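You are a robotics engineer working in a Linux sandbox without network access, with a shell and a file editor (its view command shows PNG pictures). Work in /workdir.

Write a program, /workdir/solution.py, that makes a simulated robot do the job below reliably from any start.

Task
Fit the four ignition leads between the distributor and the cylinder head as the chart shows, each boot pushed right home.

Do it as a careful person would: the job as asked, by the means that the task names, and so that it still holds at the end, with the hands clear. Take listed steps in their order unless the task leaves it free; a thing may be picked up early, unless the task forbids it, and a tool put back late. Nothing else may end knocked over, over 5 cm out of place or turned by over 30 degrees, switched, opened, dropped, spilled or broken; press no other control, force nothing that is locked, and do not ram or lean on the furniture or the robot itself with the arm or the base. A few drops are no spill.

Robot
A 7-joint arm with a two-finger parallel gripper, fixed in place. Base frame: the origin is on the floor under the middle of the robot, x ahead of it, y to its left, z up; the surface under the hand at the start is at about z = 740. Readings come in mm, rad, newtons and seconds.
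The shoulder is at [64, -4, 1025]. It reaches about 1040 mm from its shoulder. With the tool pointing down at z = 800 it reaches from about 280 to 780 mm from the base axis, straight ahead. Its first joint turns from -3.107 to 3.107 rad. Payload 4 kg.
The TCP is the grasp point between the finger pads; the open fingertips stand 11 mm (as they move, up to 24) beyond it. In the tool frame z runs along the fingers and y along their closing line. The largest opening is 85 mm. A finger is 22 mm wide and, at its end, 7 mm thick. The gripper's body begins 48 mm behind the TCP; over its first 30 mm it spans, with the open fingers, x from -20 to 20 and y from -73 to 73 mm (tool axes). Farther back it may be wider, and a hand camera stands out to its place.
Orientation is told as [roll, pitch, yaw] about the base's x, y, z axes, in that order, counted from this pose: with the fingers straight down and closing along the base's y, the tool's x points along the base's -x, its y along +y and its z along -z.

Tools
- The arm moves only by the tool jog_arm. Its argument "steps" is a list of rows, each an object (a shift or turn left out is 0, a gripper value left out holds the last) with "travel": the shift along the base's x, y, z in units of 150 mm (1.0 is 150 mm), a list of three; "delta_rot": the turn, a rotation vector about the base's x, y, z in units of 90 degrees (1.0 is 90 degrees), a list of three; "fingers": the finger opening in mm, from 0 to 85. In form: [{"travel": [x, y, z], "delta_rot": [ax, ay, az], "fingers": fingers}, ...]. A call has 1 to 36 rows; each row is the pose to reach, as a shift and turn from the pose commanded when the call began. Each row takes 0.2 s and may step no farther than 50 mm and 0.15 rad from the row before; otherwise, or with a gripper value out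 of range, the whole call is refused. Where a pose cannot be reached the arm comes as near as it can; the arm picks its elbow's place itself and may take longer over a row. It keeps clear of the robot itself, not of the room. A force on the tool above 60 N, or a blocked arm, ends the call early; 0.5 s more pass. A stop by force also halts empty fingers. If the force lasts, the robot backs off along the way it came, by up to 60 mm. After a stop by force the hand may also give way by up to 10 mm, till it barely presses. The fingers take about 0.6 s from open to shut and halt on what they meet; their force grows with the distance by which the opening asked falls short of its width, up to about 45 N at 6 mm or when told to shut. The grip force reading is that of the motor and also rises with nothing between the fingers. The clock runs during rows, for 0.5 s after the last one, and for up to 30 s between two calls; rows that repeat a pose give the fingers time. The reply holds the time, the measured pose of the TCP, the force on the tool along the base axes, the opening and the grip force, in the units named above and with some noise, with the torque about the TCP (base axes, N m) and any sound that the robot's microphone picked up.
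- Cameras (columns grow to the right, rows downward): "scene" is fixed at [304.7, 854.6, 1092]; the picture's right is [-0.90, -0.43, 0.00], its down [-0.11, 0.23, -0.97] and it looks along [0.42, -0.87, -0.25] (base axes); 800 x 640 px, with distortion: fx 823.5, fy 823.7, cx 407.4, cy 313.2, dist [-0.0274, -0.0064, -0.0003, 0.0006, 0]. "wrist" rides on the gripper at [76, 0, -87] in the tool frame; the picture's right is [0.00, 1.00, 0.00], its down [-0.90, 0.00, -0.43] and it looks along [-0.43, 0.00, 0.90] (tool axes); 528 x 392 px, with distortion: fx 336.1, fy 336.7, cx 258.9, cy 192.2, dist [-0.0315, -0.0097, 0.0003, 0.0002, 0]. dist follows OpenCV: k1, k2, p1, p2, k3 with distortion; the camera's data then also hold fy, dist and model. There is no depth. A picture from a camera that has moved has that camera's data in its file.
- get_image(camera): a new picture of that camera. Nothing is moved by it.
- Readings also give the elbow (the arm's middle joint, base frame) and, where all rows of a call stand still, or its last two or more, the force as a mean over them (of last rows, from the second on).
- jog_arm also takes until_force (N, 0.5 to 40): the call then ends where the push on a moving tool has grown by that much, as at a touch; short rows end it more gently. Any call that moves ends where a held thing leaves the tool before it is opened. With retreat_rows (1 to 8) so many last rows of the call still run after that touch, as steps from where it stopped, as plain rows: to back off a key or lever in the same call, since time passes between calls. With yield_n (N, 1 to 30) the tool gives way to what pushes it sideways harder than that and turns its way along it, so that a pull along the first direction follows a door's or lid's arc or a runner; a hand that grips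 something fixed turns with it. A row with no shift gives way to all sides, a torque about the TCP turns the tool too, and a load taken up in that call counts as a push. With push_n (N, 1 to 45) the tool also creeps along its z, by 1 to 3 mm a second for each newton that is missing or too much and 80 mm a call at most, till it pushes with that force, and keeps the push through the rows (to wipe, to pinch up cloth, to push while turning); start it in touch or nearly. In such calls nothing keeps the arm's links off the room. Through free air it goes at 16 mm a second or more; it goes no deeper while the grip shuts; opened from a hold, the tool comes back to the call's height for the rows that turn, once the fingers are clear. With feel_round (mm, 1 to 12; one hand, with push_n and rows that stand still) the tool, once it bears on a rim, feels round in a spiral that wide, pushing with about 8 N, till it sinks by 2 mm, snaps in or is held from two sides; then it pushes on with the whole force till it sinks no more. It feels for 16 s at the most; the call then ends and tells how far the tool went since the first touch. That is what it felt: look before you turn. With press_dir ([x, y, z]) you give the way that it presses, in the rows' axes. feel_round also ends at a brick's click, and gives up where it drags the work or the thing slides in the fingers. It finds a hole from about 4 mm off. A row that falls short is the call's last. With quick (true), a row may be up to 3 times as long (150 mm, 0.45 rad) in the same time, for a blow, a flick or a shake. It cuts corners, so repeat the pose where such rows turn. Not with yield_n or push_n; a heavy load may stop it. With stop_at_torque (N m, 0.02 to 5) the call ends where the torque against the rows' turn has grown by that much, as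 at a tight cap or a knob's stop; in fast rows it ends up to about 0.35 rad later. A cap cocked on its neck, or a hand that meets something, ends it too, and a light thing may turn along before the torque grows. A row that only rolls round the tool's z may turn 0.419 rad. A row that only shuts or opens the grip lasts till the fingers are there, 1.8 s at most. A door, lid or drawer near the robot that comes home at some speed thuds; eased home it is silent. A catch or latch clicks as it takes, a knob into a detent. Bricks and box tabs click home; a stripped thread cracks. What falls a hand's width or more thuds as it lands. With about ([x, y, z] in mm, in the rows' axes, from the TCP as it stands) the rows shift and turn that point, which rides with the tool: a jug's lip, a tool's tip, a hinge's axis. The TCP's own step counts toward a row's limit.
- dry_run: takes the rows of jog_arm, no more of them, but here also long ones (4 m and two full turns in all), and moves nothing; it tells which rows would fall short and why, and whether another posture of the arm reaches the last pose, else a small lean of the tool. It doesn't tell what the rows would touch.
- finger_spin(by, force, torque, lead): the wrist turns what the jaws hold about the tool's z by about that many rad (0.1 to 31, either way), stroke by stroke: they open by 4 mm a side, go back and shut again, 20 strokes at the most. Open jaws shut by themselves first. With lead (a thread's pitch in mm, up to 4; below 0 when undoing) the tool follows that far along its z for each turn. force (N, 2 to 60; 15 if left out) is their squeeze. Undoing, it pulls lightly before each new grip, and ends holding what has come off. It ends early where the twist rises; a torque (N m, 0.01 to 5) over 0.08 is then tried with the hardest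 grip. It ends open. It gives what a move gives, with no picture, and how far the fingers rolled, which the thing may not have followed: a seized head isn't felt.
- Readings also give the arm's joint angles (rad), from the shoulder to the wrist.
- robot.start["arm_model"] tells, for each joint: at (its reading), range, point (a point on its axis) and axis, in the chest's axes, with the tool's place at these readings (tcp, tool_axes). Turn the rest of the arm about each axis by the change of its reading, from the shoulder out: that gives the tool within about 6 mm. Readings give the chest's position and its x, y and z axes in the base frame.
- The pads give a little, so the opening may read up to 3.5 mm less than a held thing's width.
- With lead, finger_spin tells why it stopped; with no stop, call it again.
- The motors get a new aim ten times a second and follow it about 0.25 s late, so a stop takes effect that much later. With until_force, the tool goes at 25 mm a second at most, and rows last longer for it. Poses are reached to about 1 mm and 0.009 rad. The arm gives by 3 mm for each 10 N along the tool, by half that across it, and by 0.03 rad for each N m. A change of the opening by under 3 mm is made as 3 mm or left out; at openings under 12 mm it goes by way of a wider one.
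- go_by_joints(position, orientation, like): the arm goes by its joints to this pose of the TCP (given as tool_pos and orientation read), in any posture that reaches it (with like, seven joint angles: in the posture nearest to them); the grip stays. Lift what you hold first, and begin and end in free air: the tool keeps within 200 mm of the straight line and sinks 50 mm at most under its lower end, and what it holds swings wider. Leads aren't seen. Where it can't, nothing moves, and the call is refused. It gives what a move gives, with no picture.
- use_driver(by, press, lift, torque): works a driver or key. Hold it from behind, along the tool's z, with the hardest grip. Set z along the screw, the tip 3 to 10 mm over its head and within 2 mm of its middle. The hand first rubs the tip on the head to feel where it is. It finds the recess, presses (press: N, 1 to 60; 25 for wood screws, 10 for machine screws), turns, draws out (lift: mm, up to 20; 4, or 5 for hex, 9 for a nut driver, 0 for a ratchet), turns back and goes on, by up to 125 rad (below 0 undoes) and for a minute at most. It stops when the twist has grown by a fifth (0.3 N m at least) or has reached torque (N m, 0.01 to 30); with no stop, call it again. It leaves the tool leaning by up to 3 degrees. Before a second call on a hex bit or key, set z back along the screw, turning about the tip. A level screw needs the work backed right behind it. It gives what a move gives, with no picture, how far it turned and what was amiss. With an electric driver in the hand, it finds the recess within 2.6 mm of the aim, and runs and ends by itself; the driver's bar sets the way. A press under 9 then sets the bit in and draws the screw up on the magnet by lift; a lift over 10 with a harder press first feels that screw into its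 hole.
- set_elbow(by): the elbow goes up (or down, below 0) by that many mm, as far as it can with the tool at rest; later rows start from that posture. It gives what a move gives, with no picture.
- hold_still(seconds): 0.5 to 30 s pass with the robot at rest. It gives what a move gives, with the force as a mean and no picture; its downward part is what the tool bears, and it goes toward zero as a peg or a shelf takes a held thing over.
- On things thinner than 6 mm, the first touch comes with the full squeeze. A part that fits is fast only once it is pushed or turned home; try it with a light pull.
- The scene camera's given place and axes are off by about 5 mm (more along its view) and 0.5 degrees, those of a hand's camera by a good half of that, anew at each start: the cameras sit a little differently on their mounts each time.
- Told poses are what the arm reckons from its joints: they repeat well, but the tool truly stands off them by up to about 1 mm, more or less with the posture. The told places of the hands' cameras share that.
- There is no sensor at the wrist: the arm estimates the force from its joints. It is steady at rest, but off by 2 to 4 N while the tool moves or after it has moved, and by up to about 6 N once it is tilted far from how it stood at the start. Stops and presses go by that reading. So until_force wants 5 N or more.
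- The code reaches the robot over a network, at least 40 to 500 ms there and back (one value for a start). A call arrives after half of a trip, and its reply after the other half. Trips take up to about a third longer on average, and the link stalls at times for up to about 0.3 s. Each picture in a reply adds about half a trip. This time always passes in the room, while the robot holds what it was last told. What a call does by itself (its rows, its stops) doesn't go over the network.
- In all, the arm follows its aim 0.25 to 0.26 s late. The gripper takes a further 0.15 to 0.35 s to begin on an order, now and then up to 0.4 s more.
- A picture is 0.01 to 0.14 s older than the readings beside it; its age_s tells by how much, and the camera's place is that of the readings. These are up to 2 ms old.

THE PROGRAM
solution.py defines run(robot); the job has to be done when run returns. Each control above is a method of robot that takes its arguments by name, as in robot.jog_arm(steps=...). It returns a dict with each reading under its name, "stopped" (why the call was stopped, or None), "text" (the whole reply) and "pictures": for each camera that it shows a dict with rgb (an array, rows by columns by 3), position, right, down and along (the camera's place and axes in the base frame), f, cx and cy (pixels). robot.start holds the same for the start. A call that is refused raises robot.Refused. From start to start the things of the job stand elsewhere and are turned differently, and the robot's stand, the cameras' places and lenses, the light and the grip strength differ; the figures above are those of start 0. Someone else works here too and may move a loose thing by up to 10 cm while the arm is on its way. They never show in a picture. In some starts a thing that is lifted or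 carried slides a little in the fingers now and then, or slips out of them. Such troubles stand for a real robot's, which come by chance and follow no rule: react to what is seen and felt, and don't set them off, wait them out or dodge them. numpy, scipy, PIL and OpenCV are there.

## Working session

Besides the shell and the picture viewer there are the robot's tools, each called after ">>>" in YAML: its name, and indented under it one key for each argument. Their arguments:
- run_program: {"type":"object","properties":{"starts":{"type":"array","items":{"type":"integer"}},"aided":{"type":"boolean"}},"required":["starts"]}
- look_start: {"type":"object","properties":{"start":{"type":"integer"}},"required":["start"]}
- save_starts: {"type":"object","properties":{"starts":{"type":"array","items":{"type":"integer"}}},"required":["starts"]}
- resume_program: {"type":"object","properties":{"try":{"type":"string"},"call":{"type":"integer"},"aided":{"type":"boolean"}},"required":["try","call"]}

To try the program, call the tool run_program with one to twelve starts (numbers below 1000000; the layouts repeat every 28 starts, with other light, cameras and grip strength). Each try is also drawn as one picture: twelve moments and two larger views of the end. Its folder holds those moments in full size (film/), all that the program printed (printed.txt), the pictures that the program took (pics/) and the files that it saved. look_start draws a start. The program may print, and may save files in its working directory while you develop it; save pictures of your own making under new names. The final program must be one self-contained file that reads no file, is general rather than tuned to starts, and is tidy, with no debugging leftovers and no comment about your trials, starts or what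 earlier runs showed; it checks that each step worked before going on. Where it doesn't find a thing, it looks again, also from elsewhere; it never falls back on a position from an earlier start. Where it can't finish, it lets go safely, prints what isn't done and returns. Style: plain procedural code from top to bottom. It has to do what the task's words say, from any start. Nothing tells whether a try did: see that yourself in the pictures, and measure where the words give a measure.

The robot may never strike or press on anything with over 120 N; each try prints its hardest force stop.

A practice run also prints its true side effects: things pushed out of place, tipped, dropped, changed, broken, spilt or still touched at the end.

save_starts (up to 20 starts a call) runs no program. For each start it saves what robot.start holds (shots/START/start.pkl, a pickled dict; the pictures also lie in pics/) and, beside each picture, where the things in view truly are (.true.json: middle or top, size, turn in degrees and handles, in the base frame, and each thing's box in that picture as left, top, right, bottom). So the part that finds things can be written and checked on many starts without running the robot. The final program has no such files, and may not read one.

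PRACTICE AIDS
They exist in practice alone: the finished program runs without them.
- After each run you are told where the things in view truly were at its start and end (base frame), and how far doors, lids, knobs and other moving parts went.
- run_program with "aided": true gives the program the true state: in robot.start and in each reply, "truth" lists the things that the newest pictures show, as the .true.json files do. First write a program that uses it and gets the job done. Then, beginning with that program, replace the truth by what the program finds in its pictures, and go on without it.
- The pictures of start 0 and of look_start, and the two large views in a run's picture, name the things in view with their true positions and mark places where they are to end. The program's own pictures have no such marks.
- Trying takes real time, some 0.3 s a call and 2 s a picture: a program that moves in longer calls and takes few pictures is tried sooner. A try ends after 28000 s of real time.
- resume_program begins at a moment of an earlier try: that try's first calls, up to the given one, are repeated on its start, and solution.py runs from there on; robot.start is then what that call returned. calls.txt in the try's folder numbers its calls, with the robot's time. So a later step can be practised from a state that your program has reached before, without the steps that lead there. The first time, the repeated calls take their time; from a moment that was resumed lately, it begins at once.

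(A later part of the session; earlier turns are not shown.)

View /workdir/w/a.png

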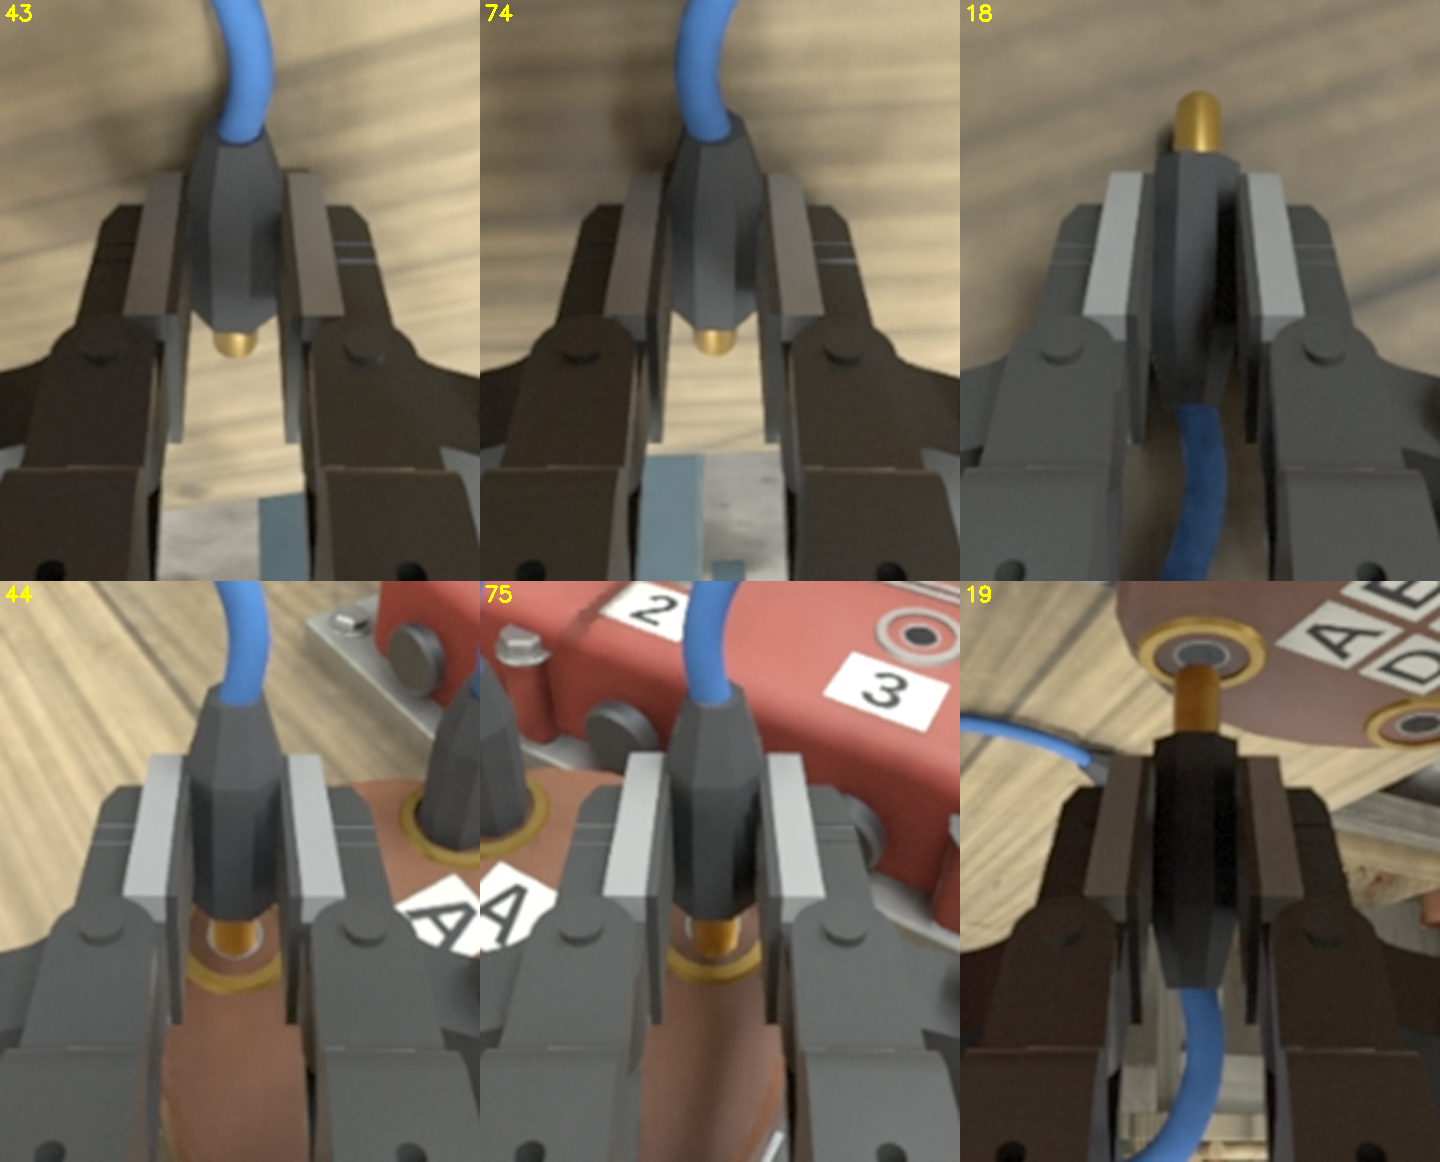

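```bash
cd /workdir && wc -l s/*.py && cat s/0head.py s/1see.py
```

```text
  125 s/0head.py
  459 s/1see.py
  187 s/2model.py
  130 s/3move.py
  280 s/4plan.py
  341 s/5job.py
 1522 total
"""Fits four ignition leads between a distributor and a cylinder head, as the chart shows.

Lengths are in mm. A boot is known by its shoulder `at` and the direction `d` of its pin.
A pose is a pair: the place of the TCP and the tool's axes as the columns of a matrix.
"""
import cv2
import numpy as np
from scipy.optimize import least_squares, linear_sum_assignment
from scipy.spatial import ConvexHull
from scipy.spatial.transform import Rotation
import pickle, time  #D
np.set_printoptions(precision=2, suppress=True, linewidth=200)  #D

UP = np.array([0.0, 0.0, 1.0])
BENCH_Z = 740.0

# The robot.
FINGERS_DOWN = np.diag([-1.0, 1.0, -1.0])
LENS_AT = np.array([76.0, 0.0, -87.0])
LENS_AXES = np.array([[0.0, -0.903, -0.43], [1.0, 0.0, 0.0], [0.0, -0.43, 0.903]])
REST_POSTURE = np.array([0.0, -0.15, 0.0, 1.35, 0.0, 1.3, 0.0])
WIDE, AJAR, NARROW, SHUT = 85.0, 28.0, 21.0, 15.0
HOVER = 21.0

# A lead: its pin, the straight part of its boot, the whole boot, and the cable between the boots.
PIN, BODY, BOOT, CABLE = 14.0, 28.0, 40.0, 250.0

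# The engine parts and what stands round them, from the bench under the distributor's middle.
SOCKETS = {'A': (28, 28, 56.4), 'B': (28, -28, 56.4), 'C': (-28, -28, 56.4), 'D': (-28, 28, 56.4),
           '1': (129, 102, 62.4), '2': (129, 34, 62.4), '3': (129, -34, 62.4), '4': (129, -102, 62.4)}
BLOCKS = np.array([((-143, -1500, -80), (400, 1500, 0)), ((-50, -79, -9), (50, 79, 8)),
                   ((78, -160, -9), (174, 160, 8)), ((86, -131, 0), (166, 131, 62)),
                   ((72, -116, 0), (90, 116, 48)), ((284, -215, 0), (400, 215, 440)),
                   ((300, -1500, 0), (400, 1500, 260))], np.float32)
POSTS = [(0, 0, 55, 56)] + [(x, side * y, 9, 16) for x, y in ((-37, 66), (37, 66), (90, 147), (162, 147))
                            for side in (-1, 1)]

# The layers of a classified picture.
RUBBER, BRASS, BLUE, SHOWN = range(4)

# What is known at present: the last reply, the arm's model, the engine's place, the boots.
S = {}


def log(*a):  #D
    with open('log.txt', 'a') as f:  #D
        print('%3d %6.1f' % (S.get('calls', 0), S['reply']['clock']), *a, file=f)  #D
#D
#D
# ---------------------------------------------------------------- geometry

def unit(v):
    return v / np.linalg.norm(v, axis=-1, keepdims=True)


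def length(v):
    return np.linalg.norm(v, axis=-1)


def ramp(v, zero, one):
    return np.clip((v - zero) / (one - zero), 0, 1)


def wrap(degrees):
    return (degrees + 180) % 360 - 180


def bearing(v):
    return np.degrees(np.arctan2(v[..., 1], v[..., 0]))


def spin(degrees):
    c, s = np.cos(np.radians(degrees)), np.sin(np.radians(degrees))
    return np.array([[c, -s, 0], [s, c, 0], [0, 0, 1]])


def heading(degrees):
    return spin(degrees)[:, 0]


def turned(vector):
    return Rotation.from_rotvec(vector).as_matrix()


def turn_of(R):
    return Rotation.from_matrix(R).as_rotvec()


def turn_onto(a, b):
    """The shortest turn that takes direction a to direction b, as a rotation vector."""
    axis = np.cross(a, b)
    return axis / (length(axis) + 1e-12) * np.arctan2(length(axis), a @ b)


def across(d):
    """Two unit vectors square to the direction(s) d."""
    a = unit(np.cross(d, np.where(np.abs(d[..., 2:]) < 0.9, UP, [1.0, 0, 0])))
    return a, np.cross(d, a)


def on_bench(x, y, z=0.0):
    """A place told from the distributor's foot, in the base frame."""
    return S['origin'] + spin(S['yaw']) @ (x, y, z)


def on_side(point):
    """How far a point is to the left of the distributor."""
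    return (point - S['origin']) @ heading(S['yaw'] + 90)


def between(poses, step, turn):
    """The way through the poses, without the first, cut into steps no longer than `step` and `turn`."""
    rows = []
    for (pa, Ra), (pb, Rb) in zip(poses, poses[1:]):
        swing = turn_of(Rb @ Ra.T)
        n = int(max(1, np.ceil(length(pb - pa) / step), np.ceil(length(swing) / turn)))
        share = np.arange(1, n + 1)[:, None] / n
        rows += zip(pa + (pb - pa) * share, turned(swing * share) @ Ra)
    return rows


def stacked(poses):
    return np.array([p for p, _ in poses]), np.array([R for _, R in poses])


# ---------------------------------------------------------------- pictures

def project(view, P):
    d = P - view['position']
    z = np.maximum(d @ view['along'], 1.0)
    x, y = d @ view['right'] / z, d @ view['down'] / z
    k1, k2, p1, p2, k3 = view['dist']
    r2 = np.minimum(x * x + y * y, 1.5)
    g = 1 + r2 * (k1 + r2 * (k2 + r2 * k3))
    return np.stack([view['f'] * (x * g + 2 * p1 * x * y + p2 * (r2 + 2 * x * x)) + view['cx'],
                     view['fy'] * (y * g + p1 * (r2 + 2 * y * y) + 2 * p2 * x * y) + view['cy']], -1)


def sight_line(view, pixel):
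    K = np.array([[view['f'], 0, view['cx']], [0, view['fy'], view['cy']], [0, 0, 1]])
    x, y = cv2.undistortPoints(np.array([[pixel]], float), K, np.array(view['dist'], float)).ravel()
    return unit(x * view['right'] + y * view['down'] + view['along'])


def sample(image, pixels):
    """The image's values at any array of pixels; zero outside it."""
    flat = pixels.reshape(-1, 2).astype(np.float32)
    grid = np.concatenate([flat, np.zeros((-len(flat) % 1024, 2), np.float32)]).reshape(-1, 1024, 2)
    values = cv2.remap(image, grid, None, cv2.INTER_LINEAR, borderMode=cv2.BORDER_CONSTANT)
    return values.reshape((-1,) + image.shape[2:])[:len(flat)].reshape(pixels.shape[:-1] + image.shape[2:])


def remount(view, mount):
    """The view with its camera shifted and turned on its mount (camera axes; mm, mrad)."""
    A = np.stack([view['right'], view['down'], view['along']], 1)
    B = A @ turned(mount[3:] / 1000)
    return dict(view, position=view['position'] + A @ mount[:3], right=B[:, 0], down=B[:, 1], along=B[:, 2])


def classify(view, width):
    """Maps of how much each pixel looks like rubber, brass and cable, and of where the fingers hide nothing."""
    rgb = cv2.GaussianBlur(view['rgb'], (0, 0), 0.7)
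    lens = remount(dict(view, position=LENS_AT, **dict(zip(('right', 'down', 'along'), LENS_AXES.T))), S['mount'])
    shown = np.ones(rgb.shape[:2], np.uint8)
    for corners, _ in finger_parts(width):
        outline = project(lens, np.maximum(corners, (-99, -99, -62))).astype(np.int32)
        cv2.fillConvexPoly(shown, cv2.convexHull(outline), 0)
    shown = cv2.erode(shown, np.ones((5, 5), np.uint8))
    r, g, b = rgb.transpose(2, 0, 1)
    warm, hue = (r - b) / (r + b + 20), (g - b) / (np.abs(r - b) + 1)
    wood = (shown > 0) & (warm > 0.06) & (warm < 0.32) & (hue > 0.42) & (hue < 1.1) & (r > 60) & (r < 235)
    if wood.sum() > 2000:
        tone = np.median(rgb[wood], axis=0)
        rgb = rgb * (np.array([1.15, 1.0, 0.77]) * tone[1] / tone).astype(np.float32)
    r, g, b = rgb.transpose(2, 0, 1)
    warm, hue = (r - b) / (r + b + 10), (g - b) / (np.abs(r - b) + 1)
    rubber = ramp(warm, 0.15, 0.05) * ramp(warm, -0.27, -0.12) * ramp(rgb.max(2), 140, 100)
    brass = ramp(warm, 0.24, 0.40) * ramp(hue, 0.3, 0.42)
    blue = ramp(warm, -0.10, -0.28) * ramp(b - r, 12, 30)
    return (np.dstack([rubber, brass, blue, np.ones_like(blue)]) * shown[..., None]).astype(np.float32)


def cable_ridge(maps):
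    """A map that is 1 along the middle of each cable and falls off to its sides, with the map of what is shown."""
    inside = cv2.distanceTransform((maps[..., BLUE] > 0.4).astype(np.uint8), cv2.DIST_L2, 5)
    ridge = np.sqrt(inside / np.maximum(cv2.dilate(inside, np.ones((9, 9))), 1))
    ridge = 0.85 * cv2.GaussianBlur(ridge, (0, 0), 1.0) + 0.15 * cv2.GaussianBlur(ridge, (0, 0), 4.0)
    return np.dstack([ridge, maps[..., SHOWN]])


def as_view(picture):
    view = dict(picture, rgb=picture['rgb'].astype(np.float32))
    view.update({key: np.array(view[key], float) for key in ('position', 'right', 'down', 'along')})
    return view


def take_view(robot):
    """A classified picture from the wrist camera."""
    reply = robot.get_image(camera='wrist')
    S['calls'] = S.get('calls', 0) + 1; S['truth'] = reply.get('truth'); S['npic'] = S.get('npic', 0) + 1  #D
    view = remount(as_view(reply['pictures']['wrist']), S['mount'])
    view['maps'] = classify(view, S['reply']['grip_width'])
    view['ridge'] = cable_ridge(view['maps'])
    view['n'] = S['npic']  #D
    pickle.dump({k: S.get(k) for k in ('reply', 'truth', 'mount', 'origin', 'yaw', 'sockets', 'plugged', 'home', 'misses', 'partner', 'boots', 'npic', 'arm')}, open('meta.pkl', 'ab'))  #D
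    return view


# ---------------------------------------------------------------- finding the sockets

def redness(rgb):
    return (rgb[..., 0] - rgb[..., 1]) / (rgb[..., 0] + rgb[..., 1] + 40)


def find_engine(view):
    """The best match of the eight sockets in a view: its score, the distributor's foot and the yaw."""
    xs, ys = np.arange(250.0, 1000), np.arange(-500.0, 500)
    X, Y = np.meshgrid(xs, ys, indexing='ij')
    r = np.hypot(*np.meshgrid(np.arange(-14, 15), np.arange(-14, 15)))
    rings = cv2.GaussianBlur((((r > 5.4) & (r < 9.4)) | (r > 12)).astype(np.float32), (0, 0), 1.0)[2:-2, 2:-2]
    match = {}
    for height in {s[2] for s in SOCKETS.values()}:
        top = sample(redness(view['rgb']), project(view, np.stack([X, Y, np.full_like(X, BENCH_Z + height)], -1)))
        likeness = np.clip(cv2.matchTemplate(top, rings, cv2.TM_CCOEFF_NORMED), 0, 1)
        match[height] = cv2.dilate(np.pad(likeness, 12), np.ones((3, 3)))
    best = (0, None, None)
    for yaw in np.arange(-45.0, 46):
        score = 0
        for s in SOCKETS.values():
            dx, dy, _ = np.rint(spin(yaw) @ s).astype(int)
            score = score + np.roll(match[s[2]], (-dx, -dy), (0, 1)) / len(SOCKETS)
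        i, j = np.unravel_index(np.argmax(score), score.shape)
        if score[i, j] > best[0]:
            best = (score[i, j], np.array([xs[i], ys[j], BENCH_Z]), yaw)
    return best


def centre_socket(view, guess, reach):
    """Where on its plane the socket near `guess` shows in a view, and how round it looks there."""
    image = np.dstack([np.sqrt(view['rgb']).mean(2), 12 * redness(view['rgb'])])
    angle = np.linspace(0, 2 * np.pi, 32, endpoint=False)
    for span, pitch, radii in ((reach, 0.5, np.arange(3, 14.1, 1.0)), (0.6, 0.1, np.arange(3, 7.6, 0.5))):
        shifts = np.arange(-span, span + 1e-6, pitch)
        centres = guess + np.array([(a, b, 0) for a in shifts for b in shifts])
        rings = np.stack([np.outer(radii, np.cos(angle)), np.outer(radii, np.sin(angle)),
                          np.outer(radii > 8, np.full(32, 0.7))], -1)
        slope = np.diff(sample(image, project(view, centres[:, None, None] + rings)), axis=1)
        even = (slope.mean(2) ** 2).sum((1, 2))
        k = np.argmax(even)
        guess = centres[k]
    return guess, even[k] / ((slope[k] ** 2).mean(1).sum() + 1e-6)


def calibrate(views, origin, yaw):
    """Fits the camera's mount and the sockets' places to the views; tells whether enough sockets agreed."""
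    local = np.array(list(SOCKETS.values()), float)
    on_head = np.array([name.isdigit() for name in SOCKETS])

    def places(x):
        return origin + x[6:9] + (local + np.outer(on_head, x[10:13])) @ spin(yaw + x[9]).T

    def misfit(x, seen):
        cameras, P = [remount(v, x[:6]) for v in views], places(x)
        errors = [(project(cameras[i], P[j]) - pixel) * mm / 0.4 for i, j, pixel, mm in seen]
        return np.concatenate(errors + [x[:3] / 3, x[3:6] / 5, [x[8] / 1.5], x[10:] / 3])

    x = np.zeros(13)
    for reach in (8.0, 2.5):
        seen = []
        for i, view in enumerate(remount(v, x[:6]) for v in views):
            for j, guess in enumerate(places(x)):
                centre, roundness = centre_socket(view, guess, reach)
                if roundness > 0.6:
                    seen.append((i, j, project(view, centre), length(centre - view['position']) / view['f']))
        x = least_squares(misfit, x, loss='soft_l1', args=(seen,)).x
    agreed = (length(misfit(x, seen)[:2 * len(seen)].reshape(-1, 2)) < 3).sum()
    log('calib', x, len(seen), agreed)  #D
    if agreed >= 16:
        S.update(mount=x[:6], origin=origin + (x[6], x[7], 0), yaw=yaw + x[9], sockets=dict(zip(SOCKETS, places(x))))
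    return agreed >= 16


# ---------------------------------------------------------------- reading the chart

def glyph_shape(mask):
    """A character's mask at a common size, as a vector for correlation."""
    x, y, w, h = cv2.boundingRect(mask.astype(np.uint8))
    square = cv2.getRectSubPix(mask.astype(np.float32), (h + 2, h + 2), (x + (w - 1) / 2, y + (h - 1) / 2))
    shape = cv2.GaussianBlur(cv2.resize(square, (24, 24), interpolation=cv2.INTER_AREA), (0, 0), 1.2).ravel()
    return unit(shape - shape.mean())


def name_glyphs(masks, characters):
    """Which of the characters each mask shows, and the worst likeness among them."""
    patterns = [cv2.putText(np.zeros((120, 120), np.uint8), c, (25, 95), cv2.FONT_HERSHEY_SIMPLEX, 3, 255, 13) > 127
                for c in characters]
    likeness = np.array([[glyph_shape(mask) @ glyph_shape(pattern) for pattern in patterns] for mask in masks])
    rows, columns = linear_sum_assignment(-likeness)
    return [characters[j] for j in columns], likeness[rows, columns].min()


def chart_in(view):
    """The cylinder that the chart's lines join to each letter; None if the view doesn't show it clearly."""
    z, y = np.mgrid[440:0:-1, 215:-215:-1]
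    sheet = sample(view['rgb'], project(view, S['origin'] + np.stack([0 * y + 290, y, z], -1) @ spin(S['yaw']).T))
    paper = cv2.dilate(sheet, np.ones((71, 71))) + 1
    r, g, b = (sheet / paper).transpose(2, 0, 1)
    count, label, stats, middles = cv2.connectedComponentsWithStats((g > 0.58).astype(np.uint8), connectivity=4)
    glyphs = sorted((i for i in range(1, count) if 12 < stats[i, 2] < 42 and 24 < stats[i, 3] < 42 and stats[i, 4] > 150
                     and (r - g)[cv2.dilate((label == i).astype(np.uint8), np.ones((9, 9))) > 0].mean() > 0.06),
                    key=lambda i: middles[i, 0])
    if len(glyphs) != 8:
        log('   glyphs', len(glyphs))  #D
        return None
    letters, letters_like = name_glyphs([label == i for i in glyphs[:4]], 'ABCD')
    digits, digits_like = name_glyphs([label == i for i in glyphs[4:]], '1234')
    places = stats[glyphs, :2] + stats[glyphs, 2:4] / 2
    blue = cv2.dilate((b - r > 0.12).astype(np.float32), np.ones((9, 9)))
    joined = np.array([[sample(blue, np.linspace(start + (35, 0), end - (35, 0), 40)).mean() for end in places[4:]]
                       for start in places[:4]])
    rows, columns = linear_sum_assignment(-joined)
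    log('   chart', letters, digits, columns, letters_like, digits_like, joined[rows, columns].min())  #D
    if min(letters_like, digits_like) < 0.45 or joined[rows, columns].min() < 0.75:
        return None
    return {letters[i]: digits[j] for i, j in zip(rows, columns)}


# ---------------------------------------------------------------- finding boots and cables

def boot_score(views, at, d, needed=2.0):
    """How well boots (rows of `at` and `d`) match the views, from 0 to 1; full marks take `needed` views."""
    spots = np.array([(s, t) for s in (-6, -16, -26) for t in (-4.5, 4.5)]
                     + [(-34, 0), (6, 0), (11, 0), (-44, 0), (-47, 0)]
                     + [(s, t) for s in (-5, -18, -32) for t in (-11.5, 11.5)])
    total = weight = 0
    for v in views:
        side = np.cross(d, unit(at - v['position']))
        sine = length(side)
        side = side / (sine[:, None] + 1e-9)
        m = sample(v['maps'], project(v, at[:, None] + spots[:, :1] * d[:, None] + spots[:, 1:] * side[:, None]))
        ends = (m[:, 7:9, BRASS].mean(1) + 0.15) * (m[:, 9:11, BLUE].mean(1) + 0.15) / 1.15 ** 2
        fit = m[:, :7, RUBBER].mean(1) ** 2 * np.sqrt(ends) * (1 - 0.6 * m[:, 11:, RUBBER].mean(1))
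        w = ramp(m[:, :11, SHOWN].mean(1), 0.8, 1.0) * ramp(sine, 0.25, 0.55) * in_sight(v, (at - 15 * d).mean(0))
        total, weight = total + w * fit, weight + w
    return total / np.maximum(weight, needed)


def boot_outline(view, at, d):
    """Points on a boot's outline in a view: their places, outward directions and what lies inside."""
    back = unit(view['position'] - at)
    n = unit(np.cross(d, back))
    near, ahead = np.cross(n, d), np.cross(back, n)
    toward = d @ back > 0
    points = []
    for side in (-n, n):
        points += [(at + s * d + np.interp(s, (-BOOT, -BODY), (4.4, 7.7)) * side, side, RUBBER)
                   for s in np.arange(-37, -1, 3.0)]
        points += [(at + s * d + 4.2 * side, side, BRASS) for s in (5, 8, 11)]
    ends = [(at, 4.2 if toward else 7.7, ahead, RUBBER), (at - BOOT * d, 4.4 if toward else 3.0, -ahead, RUBBER),
            (at + (PIN - 1.5) * d + 1.4 * ahead, -2.8 if toward else 2.8, ahead, BRASS)]
    for centre, radius, outward, kind in ends:
        points += [(centre + t * n + radius * np.sqrt(1 - (t / radius) ** 2) * near, outward, kind)
                   for t in (-2, -0.7, 0.7, 2)]
    return [np.array(column) for column in zip(*points)]


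def rough_edges(view, P, N, kind, span):
    """How far outside the outline's points their kind of stuff ends in a view, and how clearly."""
    offsets = np.arange(-span - 1, span + 1.01, 0.25)
    m = sample(view['maps'], project(view, P[:, None] + offsets[:, None] * N[:, None]))
    line = m[np.arange(len(P)), :, kind]
    drop = line[:, :-8] - line[:, 8:]
    top = drop.max(1, keepdims=True)
    peak = np.abs(np.arange(drop.shape[1]) - drop.argmax(1)[:, None]) <= 8
    w = np.clip(drop - 0.6 * top, 0, None) * peak + 1e-9
    return w @ offsets[4:-4] / w.sum(1), ramp(top[:, 0], 0.25, 0.7) * (m[..., SHOWN].min(1) > 0.9)


def fine_edges(view, P, N):
    """How far outside the outline's points the colour is half way from inside to outside, and how clearly."""
    reach = 2.2 * length(P.mean(0) - view['position']) / view['f']
    gap = np.zeros(len(P))
    for _ in range(3):
        offsets = gap[:, None] + np.linspace(-reach, reach, 13)
        line = sample(view['rgb'], project(view, P[:, None] + offsets[..., None] * N[:, None]))
        inner, outer = line[:, :2].mean(1, keepdims=True), line[:, -2:].mean(1, keepdims=True)
        contrast = length(inner - outer)
        inside = np.clip(((line - outer) * (inner - outer)).sum(2) / (contrast ** 2 + 1e-6), 0, 1)
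        gap = gap + (inside.mean(1) - 0.5) * 2 * reach
    return gap, ramp(contrast[:, 0], 10, 45) * (np.abs(gap) < 1.5)


def fit_boot(views, at, d, doubt=(30.0, 1.0), spans=(3.5, 2.5, 1.5, 1.5)):
    """Fits a boot's outline to the edges in the views; `doubt` (mm, rad) is how far off the guess may be."""
    at0, d0 = at, d
    views = [v for v in views if length(np.cross(d, unit(at - v['position']))) > 0.35 and in_sight(v, at - 15 * d)]
    for span in spans if views else ():
        a, b = across(d)
        rows, gaps, weights = [], [], []
        for v in views:
            P, N, kind = boot_outline(v, at, d)
            gap, clear = rough_edges(v, P, N, kind, span)
            if span < 2:
                gap, sharp = fine_edges(v, P, N)
                clear = clear * sharp
            s = (P - at) @ d
            rows.append(np.column_stack([N, s * (N @ a), s * (N @ b), kind == RUBBER, kind == BRASS]))
            gaps.append(gap)
            weights.append(clear * np.where(kind == BRASS, 0.6, 1) * 200 / max(length(at - v['position']), 150))
        A, y, w = np.concatenate(rows), np.concatenate(gaps), np.concatenate(weights)
        prior = np.diag(1 / np.array([doubt[0]] * 3 + [doubt[1]] * 2 + [0.4, 0.4]))
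        pull = prior @ np.r_[at0 - at, (d0 - d) @ a, (d0 - d) @ b, 0, 0]
        x = np.zeros(7)
        for tolerance in (3.0, 1.0, 0.6, 0.5):
            k = w / np.sqrt(1 + ((A @ x - y) / tolerance) ** 2)
            x = np.linalg.lstsq(np.vstack([A * k[:, None], prior]), np.r_[y * k, pull], rcond=None)[0]
        at, d = at + x[:3], unit(d + x[3] * a + x[4] * b)
    sunk = BENCH_Z + 6.5 - at[2]
    return at + sunk * (0 < sunk < 5) * UP, d


def outline_match(view, at, d):
    """The share of a boot's outline that lies on clear edges in a view."""
    gap, clear = rough_edges(view, *boot_outline(view, at, d), 2.5)
    log('   match %.2f' % (clear * (np.abs(gap) < 2)).mean())  #D
    return (clear * (np.abs(gap) < 2)).mean()


def find_pins(views):
    """Places where brass next to rubber shows in more than one view."""
    pins = []
    for v in views:
        brass = cv2.morphologyEx((v['maps'][..., BRASS] > 0.5).astype(np.uint8), cv2.MORPH_CLOSE, np.ones((3, 3)))
        rubber = cv2.morphologyEx((v['maps'][..., RUBBER] > 0.5).astype(np.uint8), cv2.MORPH_OPEN, np.ones((5, 5)))
        _, label, stats, middles = cv2.connectedComponentsWithStats(brass)
        for i in np.unique(label[cv2.dilate(rubber, np.ones((9, 9))) > 0]):
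            if i == 0 or not 8 < stats[i, cv2.CC_STAT_AREA] < 2000:
                continue
            P = v['position'] + np.arange(80, 750, 2.5)[:, None] * sight_line(v, middles[i])
            P = P[(P[:, 2] > BENCH_Z - 80) & (P[:, 2] < BENCH_Z + 200) & (solid_gap(P) > -6)]
            if len(P) < 3:
                continue
            agree = sum(sample(u['maps'], project(u, P))[:, BRASS] for u in views if u is not v)
            agree = np.convolve(agree, [1 / 3] * 3, 'same')
            for _ in range(2):
                j = np.argmax(agree)
                if agree[j] > 0.4 and all(length(P[j] - pin) > 3 for pin in pins):
                    pins.append(P[j])
                agree[max(j - 6, 0):j + 7] = 0
    return pins


def all_directions():
    k = np.arange(700) + 0.5
    z = 1 - 2 * k / len(k)
    return np.stack([np.sqrt(1 - z * z) * np.cos(k * 2.39996), np.sqrt(1 - z * z) * np.sin(k * 2.39996), z], 1)


def best_boot(views, at, d, least):
    """The best of many guesses at a loose boot, fitted to the views; None if it scores under `least`."""
    score = boot_score(views, at, d)
    j = np.argmax(score)
    if score[j] < least:
        return None
    at, d = fit_boot(views, at[j], d[j], (10.0, 0.5))
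    return {'at': at, 'd': d, 'socket': None, 'mate': None, 'score': boot_score(views, at[None], d[None])[0]}


def find_boots(views):
    """The loose boots whose pins the views show, best first; one may be listed twice."""
    directions = all_directions()
    found = [best_boot(views, pin - 7.5 * directions, directions, 0.3) for pin in find_pins(views)]
    return sorted([b for b in found if b and b['score'] > 0.45], key=lambda b: -b['score'])


def is_new(boot, boots):
    return all(length(middle(boot) - middle(b)) > 11 for b in boots)


def middle(boot):
    return boot['at'] - 15 * boot['d']


def tail(boot):
    return boot['at'] - BOOT * boot['d']


def both_ends(boot):
    return [boot, boot['mate']] if boot['mate'] else [boot]


def trace_cable(views, boot, others, homing):
    """Follows the cable from a boot's tail through space, drawn toward the others' tails if `homing`.

    Gives the cable's points as far as it is seen, and its ways to other boots as (cost, points, boot, other).
    """
    step = 5.0
    bends = np.array([(0, 0)] + [(r * np.cos(a + r * 9), r * np.sin(a + r * 9))
                                 for r, n in ((0.1, 6), (0.22, 8), (0.4, 10)) for a in np.arange(n) * 2 * np.pi / n])
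    paths, heads, cost, seen = tail(boot)[None, None], -boot['d'][None], np.zeros(1), np.ones((1, 1))
    links = []
    for n in range(1, int((CABLE + 20) / step)):
        a, b = across(heads)
        h = unit(heads[:, None] + bends[:, :1] * a[:, None] + bends[:, 1:] * b[:, None])
        P = paths[:, -1:] + step * h
        m = np.array([sample(v['ridge'], project(v, P)) * in_sight(v, P[0, 0]) for v in views])
        good = ((m[..., 0] * m[..., 1]).sum(0) + 0.25) / (m[..., 1].sum(0) + 0.5)
        total = (cost[:, None] + 1 - good + 1.5 * (bends ** 2).sum(1)
                 + 0.3 * ramp(P[..., 2], BENCH_Z + 2, BENCH_Z - 2)).ravel()
        astray = np.min([length(P - tail(o)) for o in others], 0).ravel() + n * step - CABLE if homing else 0
        order = np.argsort(total + 0.3 * np.maximum(astray, 0))[:2500]
        cell = np.floor(np.concatenate([P / 1.5, h / 0.2], 2).reshape(-1, 6)[order]) @ (997 ** 0.5) ** np.arange(6)
        order = order[np.sort(np.unique(cell, return_index=True)[1])[:250]]
        parent = order // len(bends)
        paths = np.concatenate([paths[parent], P.reshape(-1, 1, 3)[order]], 1)
        seen = np.concatenate([seen[parent], good.reshape(-1, 1)[order]], 1)
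        heads, cost = h.reshape(-1, 3)[order], total[order]
        for other in others if n * step > CABLE - 25 else ():
            there = np.flatnonzero((length(paths[:, -1] - tail(other)) < 5) & (heads @ other['d'] > 0.6))
            if len(there) and cost[there[0]] / n < 0.5:
                links.append(((cost[there[0]] + 0.1 * abs(n * step - CABLE)) / n, paths[there[0]], boot, other))
    return paths[0][:np.argmax(np.cumsum(seen[0] - 0.55)) + 1], links


def boot_at_end(views, cable):
    """The boot at the end of a cable that was followed all the way, even with its pin hidden; or None."""
    if length(np.diff(cable, axis=0)).sum() < CABLE - 30:
        return None
    directions = all_directions()
    directions = directions[directions @ unit(cable[-3] - cable[-7]) > 0.5]
    at = (cable[-6:, None] + BOOT * directions).reshape(-1, 3)
    return best_boot(views, at, np.tile(directions, (6, 1)), 0.03)


def looks_empty(views, name):
    """Whether the views show that no boot stands in a socket."""
    m = np.array([sample(v['maps'], project(v, S['sockets'][name] + np.outer((10, 16, 22), UP))) for v in views])
    S.setdefault('fill', {})[name] = round(float((m[..., RUBBER] + m[..., BLUE]).sum() / m[..., SHOWN].sum()), 2)  #D
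    return (m[..., RUBBER] + m[..., BLUE]).sum() < 0.45 * m[..., SHOWN].sum()


def standing_height(view, name):
    """How far the boot in a socket stands proud of it, from a close view."""
    socket = S['sockets'][name]
    fits = [fit_boot([view], socket + height * UP, -UP, (2.0, 0.03)) for height in (0, 5)]
    log('   seat', view['n'], [(at - socket, d) for at, d in fits], true_err(socket, -UP))  #D
    at, _ = max(fits, key=lambda fit: outline_match(view, *fit))
    return at[2] - socket[2]


def join(boot, other, cable):
    boot.update(mate=other, cable=cable)
    other.update(mate=boot, cable=cable[::-1])


def read_bench(views):
    """All boots in the views, loose or in a socket, each with its cable and the boot at its other end."""
    boots = [{'at': S['sockets'][name] + height * UP, 'd': -UP, 'socket': name, 'mate': None}
             for name, height in S['plugged'].items()]
    for boot in find_boots(views):
        if is_new(boot, boots):
            boots.append(boot)
    for homing in (False, True):
        single, links = [b for b in boots if b['mate'] is None], []
        for boot in single:
            others = [b for b in single if b is not boot and length(tail(b) - tail(boot)) < CABLE]
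            if others or not homing:
                cable, ways = trace_cable(views, boot, others, homing)
                boot.setdefault('cable', cable)
                links += ways
        for cost, cable, boot, other in sorted(links, key=lambda link: link[0]):
            if boot['mate'] is None and other['mate'] is None:
                join(boot, other, cable)
                boot['link'] = other['link'] = cost + homing  #D
        for boot in single:
            if homing or boot['mate'] or S['partner'].get(boot['socket']) in S['plugged']:
                continue
            other = boot_at_end(views, boot['cable'])
            if other and (other['score'] > 0.2 or boot['socket']) and is_new(other, boots):
                join(boot, other, boot['cable'][:np.argmin(length(boot['cable'] - tail(other))) + 1])
                boots.append(other)
    return boots
```

```bash
cd /workdir && cat s/2model.py
```

```text
# ---------------------------------------------------------------- the hand and the room round it

def finger_parts(width):
    """The fingers as convex slabs in the tool frame: their corners and the spacing of test points on them."""
    h = width / 2
    tip = np.sqrt(57.5 ** 2 - (h - 5.5) ** 2) - 33.4
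    swing = np.arcsin(37 / 57.5) - np.arcsin((h - 5.5) / 57.5) - 0.12
    ky, kz = 30.6 + 31.7 * np.cos(swing), -83.5 + 31.7 * np.sin(swing)
    outlines = [(11, [(h, tip), (h + 7, tip), (h, tip - 37), (h + 7, tip - 37)], 6),
                (9, [(h + 7, tip - 15), (h + 12, tip - 18), (h + 7, tip - 37), (h + 19, tip - 37)], 9),
                (14, [(h + 3, tip - 37), (h + 19, tip - 38), (h + 3, tip - 55), (h + 34, tip - 50)], 10),
                (20, [(h + 2, tip - 39), (h + 14, tip - 39), (7, -78), (20, -78)], 14),
                (12, [(h + 20, tip - 54), (h + 31, tip - 48), (ky - 20, kz - 14), (ky + 8, kz)], 14)]
    return [(np.array([(x, side * y, z) for x in (-half, half) for y, z in outline], float), pitch)
            for half, outline, pitch in outlines for side in (-1, 1)]


def box(lo, hi):
    return np.array([(x, y, z) for x in (lo[0], hi[0]) for z in (lo[2], hi[2]) for y in (lo[1], hi[1])], float)


def hand_model(width):
    """The hand at an opening: points on it, the room that each should keep, and the planes of its convex parts."""
    if width not in S['hands']:
        lens = box((-14, -13, -28), (14, 13, -1)) @ LENS_AXES.T + LENS_AT
        parts = finger_parts(width) + [
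            (box((-30, -37, -105), (30, 37, -66)), 20), (box((-38, -38, -150), (38, 38, -105)), 26),
            (box((-60, -20, -122), (-36, 20, -86)), 14), (lens, 14), (box((36, -8, -122), (80, 8, -100)), 16),
            (box((36, -45, -160), (76, 45, -126)), 20), (box((-42, -42, -350), (42, 42, -150)), 42)]
        points = []
        for corners, pitch in parts:
            c = corners.reshape(2, 2, 2, 3)
            counts = [int(np.ceil(length(np.diff(c, axis=k)).max() / pitch)) + 1 for k in range(3)]
            u = np.stack(np.meshgrid(*[np.linspace(0, 1, n) for n in counts], indexing='ij'), -1).reshape(-1, 3)
            u = u[((u == 0) | (u == 1)).any(1)]
            w = np.stack([1 - u, u], -1)
            points.append(np.einsum('ni,nj,nk,ijkx->nx', w[:, 0], w[:, 1], w[:, 2], c))
        points = np.concatenate(points)
        jaws = box((-11, -width / 2, -13), (11, width / 2, 24))
        planes = [np.unique(ConvexHull(c).equations.round(5), axis=0) for c in [c for c, _ in parts] + [jaws]]
        S['hands'][width] = points, 0.6 + 0.05 * (24 - points[:, 2]), planes
    return S['hands'][width]


def solid_gap(P):
    """The distance of points from the bench, the chart, the distributor and the head."""
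    x, y, z = np.moveaxis(((P - S['origin']) @ spin(S['yaw'])).astype(np.float32), -1, 0).copy()
    gap = np.inf
    for lo, hi in BLOCKS:
        flat = np.maximum(np.maximum(lo[0] - x, x - hi[0]), np.maximum(lo[1] - y, y - hi[1]))
        gap = np.minimum(gap, np.maximum(flat, np.maximum(lo[2] - z, z - hi[2])))
    for px, py, radius, height in POSTS:
        gap = np.minimum(gap, np.maximum(np.sqrt((x - px) ** 2 + (y - py) ** 2) - radius, np.maximum(-9 - z, z - height)))
    return gap


def in_sight(view, point):
    """Whether no engine part stands between the camera and the point."""
    return solid_gap(point + np.arange(12, 150, 8.0)[:, None] * unit(view['position'] - point)).min() > -3


def hand_room(p, R, width):
    """For each pose, the room that the hand has to spare from solid things."""
    points, margin, _ = hand_model(width)
    return (solid_gap(p[:, None] + points @ R.transpose(0, 2, 1)) - margin).min(1)


def clutter(boots, without=()):
    """Balls (x, y, z, radius, cost of touching) that cover the boots and their cables, but for some boots' own."""
    balls = [np.zeros((0, 5))]
    for boot in boots:
        if any(boot is b for b in without):
            continue
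        cost = 6.0 if boot['socket'] else 1.5
        balls.append([(*(boot['at'] + s * boot['d']), radius, cost)
                      for s, radius in ((9, 4), (-4, 8), (-11, 8), (-18, 8), (-25, 8), (-34, 6))])
        if not any(boot['mate'] is b for b in without):
            cable = boot['cable']
            cost = np.where(solid_gap(cable) < 12, 1.0, 0.25) * (1 if boot['mate'] is None else 0.5)
            balls.append(np.column_stack([cable, np.full(len(cable), 3.0), cost]))
    return np.concatenate(balls)


def touch_cost(p, R, width, balls, jaws=True):
    """For each pose, the cost of the balls that the hand touches, or has between its jaws."""
    local = (balls[:, :3] - p[:, None]) @ R
    near = (np.abs(local[..., 0] - 20) < 100) & (np.abs(local[..., 1]) < width / 2 + 60) & (local[..., 2] < 45)
    points = local[near]
    planes = hand_model(width)[2]
    gap = np.full(near.shape, 99.0)
    gap[near] = np.min([(part[:, :3] @ points.T + part[:, 3:]).max(0) for part in planes[:None if jaws else -1]], 0)
    return ramp(gap - balls[:, 3], 4, -2) ** 2 @ balls[:, 4]


# ---------------------------------------------------------------- the arm's model

def read_arm(start):
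    arm = {key: np.array(value, float) for key, value in start['arm_model'].items()}
    arm['axis'] = unit(arm['axis'])
    arm['tool_axes'] = Rotation.from_matrix(arm['tool_axes'].T).as_matrix()
    arm['chest'] = np.array(start['chest position'], float)
    arm['cross'] = np.cross(np.eye(3), arm['axis'][:, None])
    return arm


def arm_poses(Q):
    """For rows of joint angles: the TCP, the tool's axes, the Jacobian (m, rad) and the joints' places."""
    arm = S['arm']
    R, shift = np.tile(np.eye(3), (len(Q), 1, 1)), arm['chest']
    axes, joints = np.empty((2, len(Q), 7, 3))
    for j, (axis, point, K) in enumerate(zip(arm['axis'], arm['point'], arm['cross'])):
        axes[:, j], joints[:, j] = R @ axis, R @ point + shift
        angle = (Q[:, j] - arm['at'][j])[:, None, None]
        R = R @ (np.eye(3) + np.sin(angle) * K + (1 - np.cos(angle)) * (K @ K))
        shift = joints[:, j] - R @ point
    p = R @ arm['tcp'] + shift
    J = np.concatenate([np.cross(axes, p[:, None] - joints) / 1000, axes], 2).transpose(0, 2, 1)
    return p, R @ arm['tool_axes'], J, joints


def solve_arm(Q, p, R, rounds):
    """Moves postures toward poses by the least joint motion; gives them and whether each arrived."""
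    for _ in range(rounds):
        now, axes, J, _ = arm_poses(Q)
        error = np.concatenate([(p - now) / 1000, turn_of(R @ axes.transpose(0, 2, 1))], 1)
        Jt = J.transpose(0, 2, 1)
        change = (Jt @ np.linalg.solve(J @ Jt + 1e-4 * np.eye(6), error[..., None]))[..., 0]
        change /= np.maximum(1, np.abs(change).max(1, keepdims=True) / 0.5)
        Q = np.clip(Q + change, *S['arm']['range'].T)
    return Q, length(error) < 0.005


def seed_postures(p):
    """Postures to start from for a TCP at p: the elbow up or to a side, the wrist either way round."""
    return np.array([(np.radians(bearing(p)) + 0.5 * elbow, 0.4, elbow, 1.5, roll, bend, twist)
                     for elbow in (-1.2, -0.5, 0.0, 0.5, 1.2)
                     for roll, bend in ((0, 1), (0, -0.8), (1.5, 0.8), (-1.5, 0.8))
                     for twist in (-1.8, 0.0, 1.8)])


def posture_cost(Q):
    """The cost of postures that near a joint's end, hang the elbow low or bring the forearm near something."""
    lo, hi = S['arm']['range'].T
    joints = arm_poses(Q)[3]
    forearm = joints[:, 3:4] + np.linspace(0, 1, 6)[:, None] * (joints[:, 5:6] - joints[:, 3:4])
    return (8 * (ramp(np.minimum(Q - lo, hi - Q), 0.3, 0) ** 3).sum(1) + 3 * ramp(Q[:, 3], 0.7, 0.2) ** 2
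            + 3 * ramp(joints[:, 3, 2], BENCH_Z + 380, BENCH_Z + 200) + 20 * ramp(solid_gap(forearm).min(1), 95, 70))


def way_cost(poses):
    """The best posture to start a way through the poses from, and its cost."""
    Q, arrived = solve_arm(seed_postures(poses[0][0]), *poses[0], 20)
    starts = Q = Q[arrived]
    cost = np.zeros(len(Q))
    for p, R in between(poses, 45, 0.25):
        if not len(Q):
            break
        before = Q
        Q, arrived = solve_arm(Q, p, R, 3)
        strain = 3 * ramp(np.abs(Q - before).max(1), 0.35, 0.8) + 0.7 * ramp(np.abs(Q[:, 5]), 0.4, 0.1)
        cost = np.maximum(cost, posture_cost(Q) + strain)
        keep = arrived & (cost < 6)
        starts, Q, cost = starts[keep], Q[keep], cost[keep]
    if not len(Q):
        return None, np.inf
    cost = cost + 0.03 * length(starts - REST_POSTURE)
    return starts[np.argmin(cost)], cost.min()


def wrist_from_shoulder(p, R):
    arm = S['arm']
    return p - R[..., 2] * length(arm['tcp'] - arm['point'][5]) - arm['chest'] - arm['point'][1]


def within_reach(p, R):
    """For each pose, whether the wrist is neither too near the shoulder nor too far from it."""
    span = length(wrist_from_shoulder(p, R))
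    return (span > 280) & (span < 722)


def drawn_in(p, R):
    """The pose, shifted toward the robot at its own height if it would stretch the arm."""
    wrist = wrist_from_shoulder(p, R)
    excess = length(wrist[:2]) - np.sqrt(670 ** 2 - wrist[2] ** 2)
    return p - max(excess, 0) * heading(bearing(wrist)), R
```

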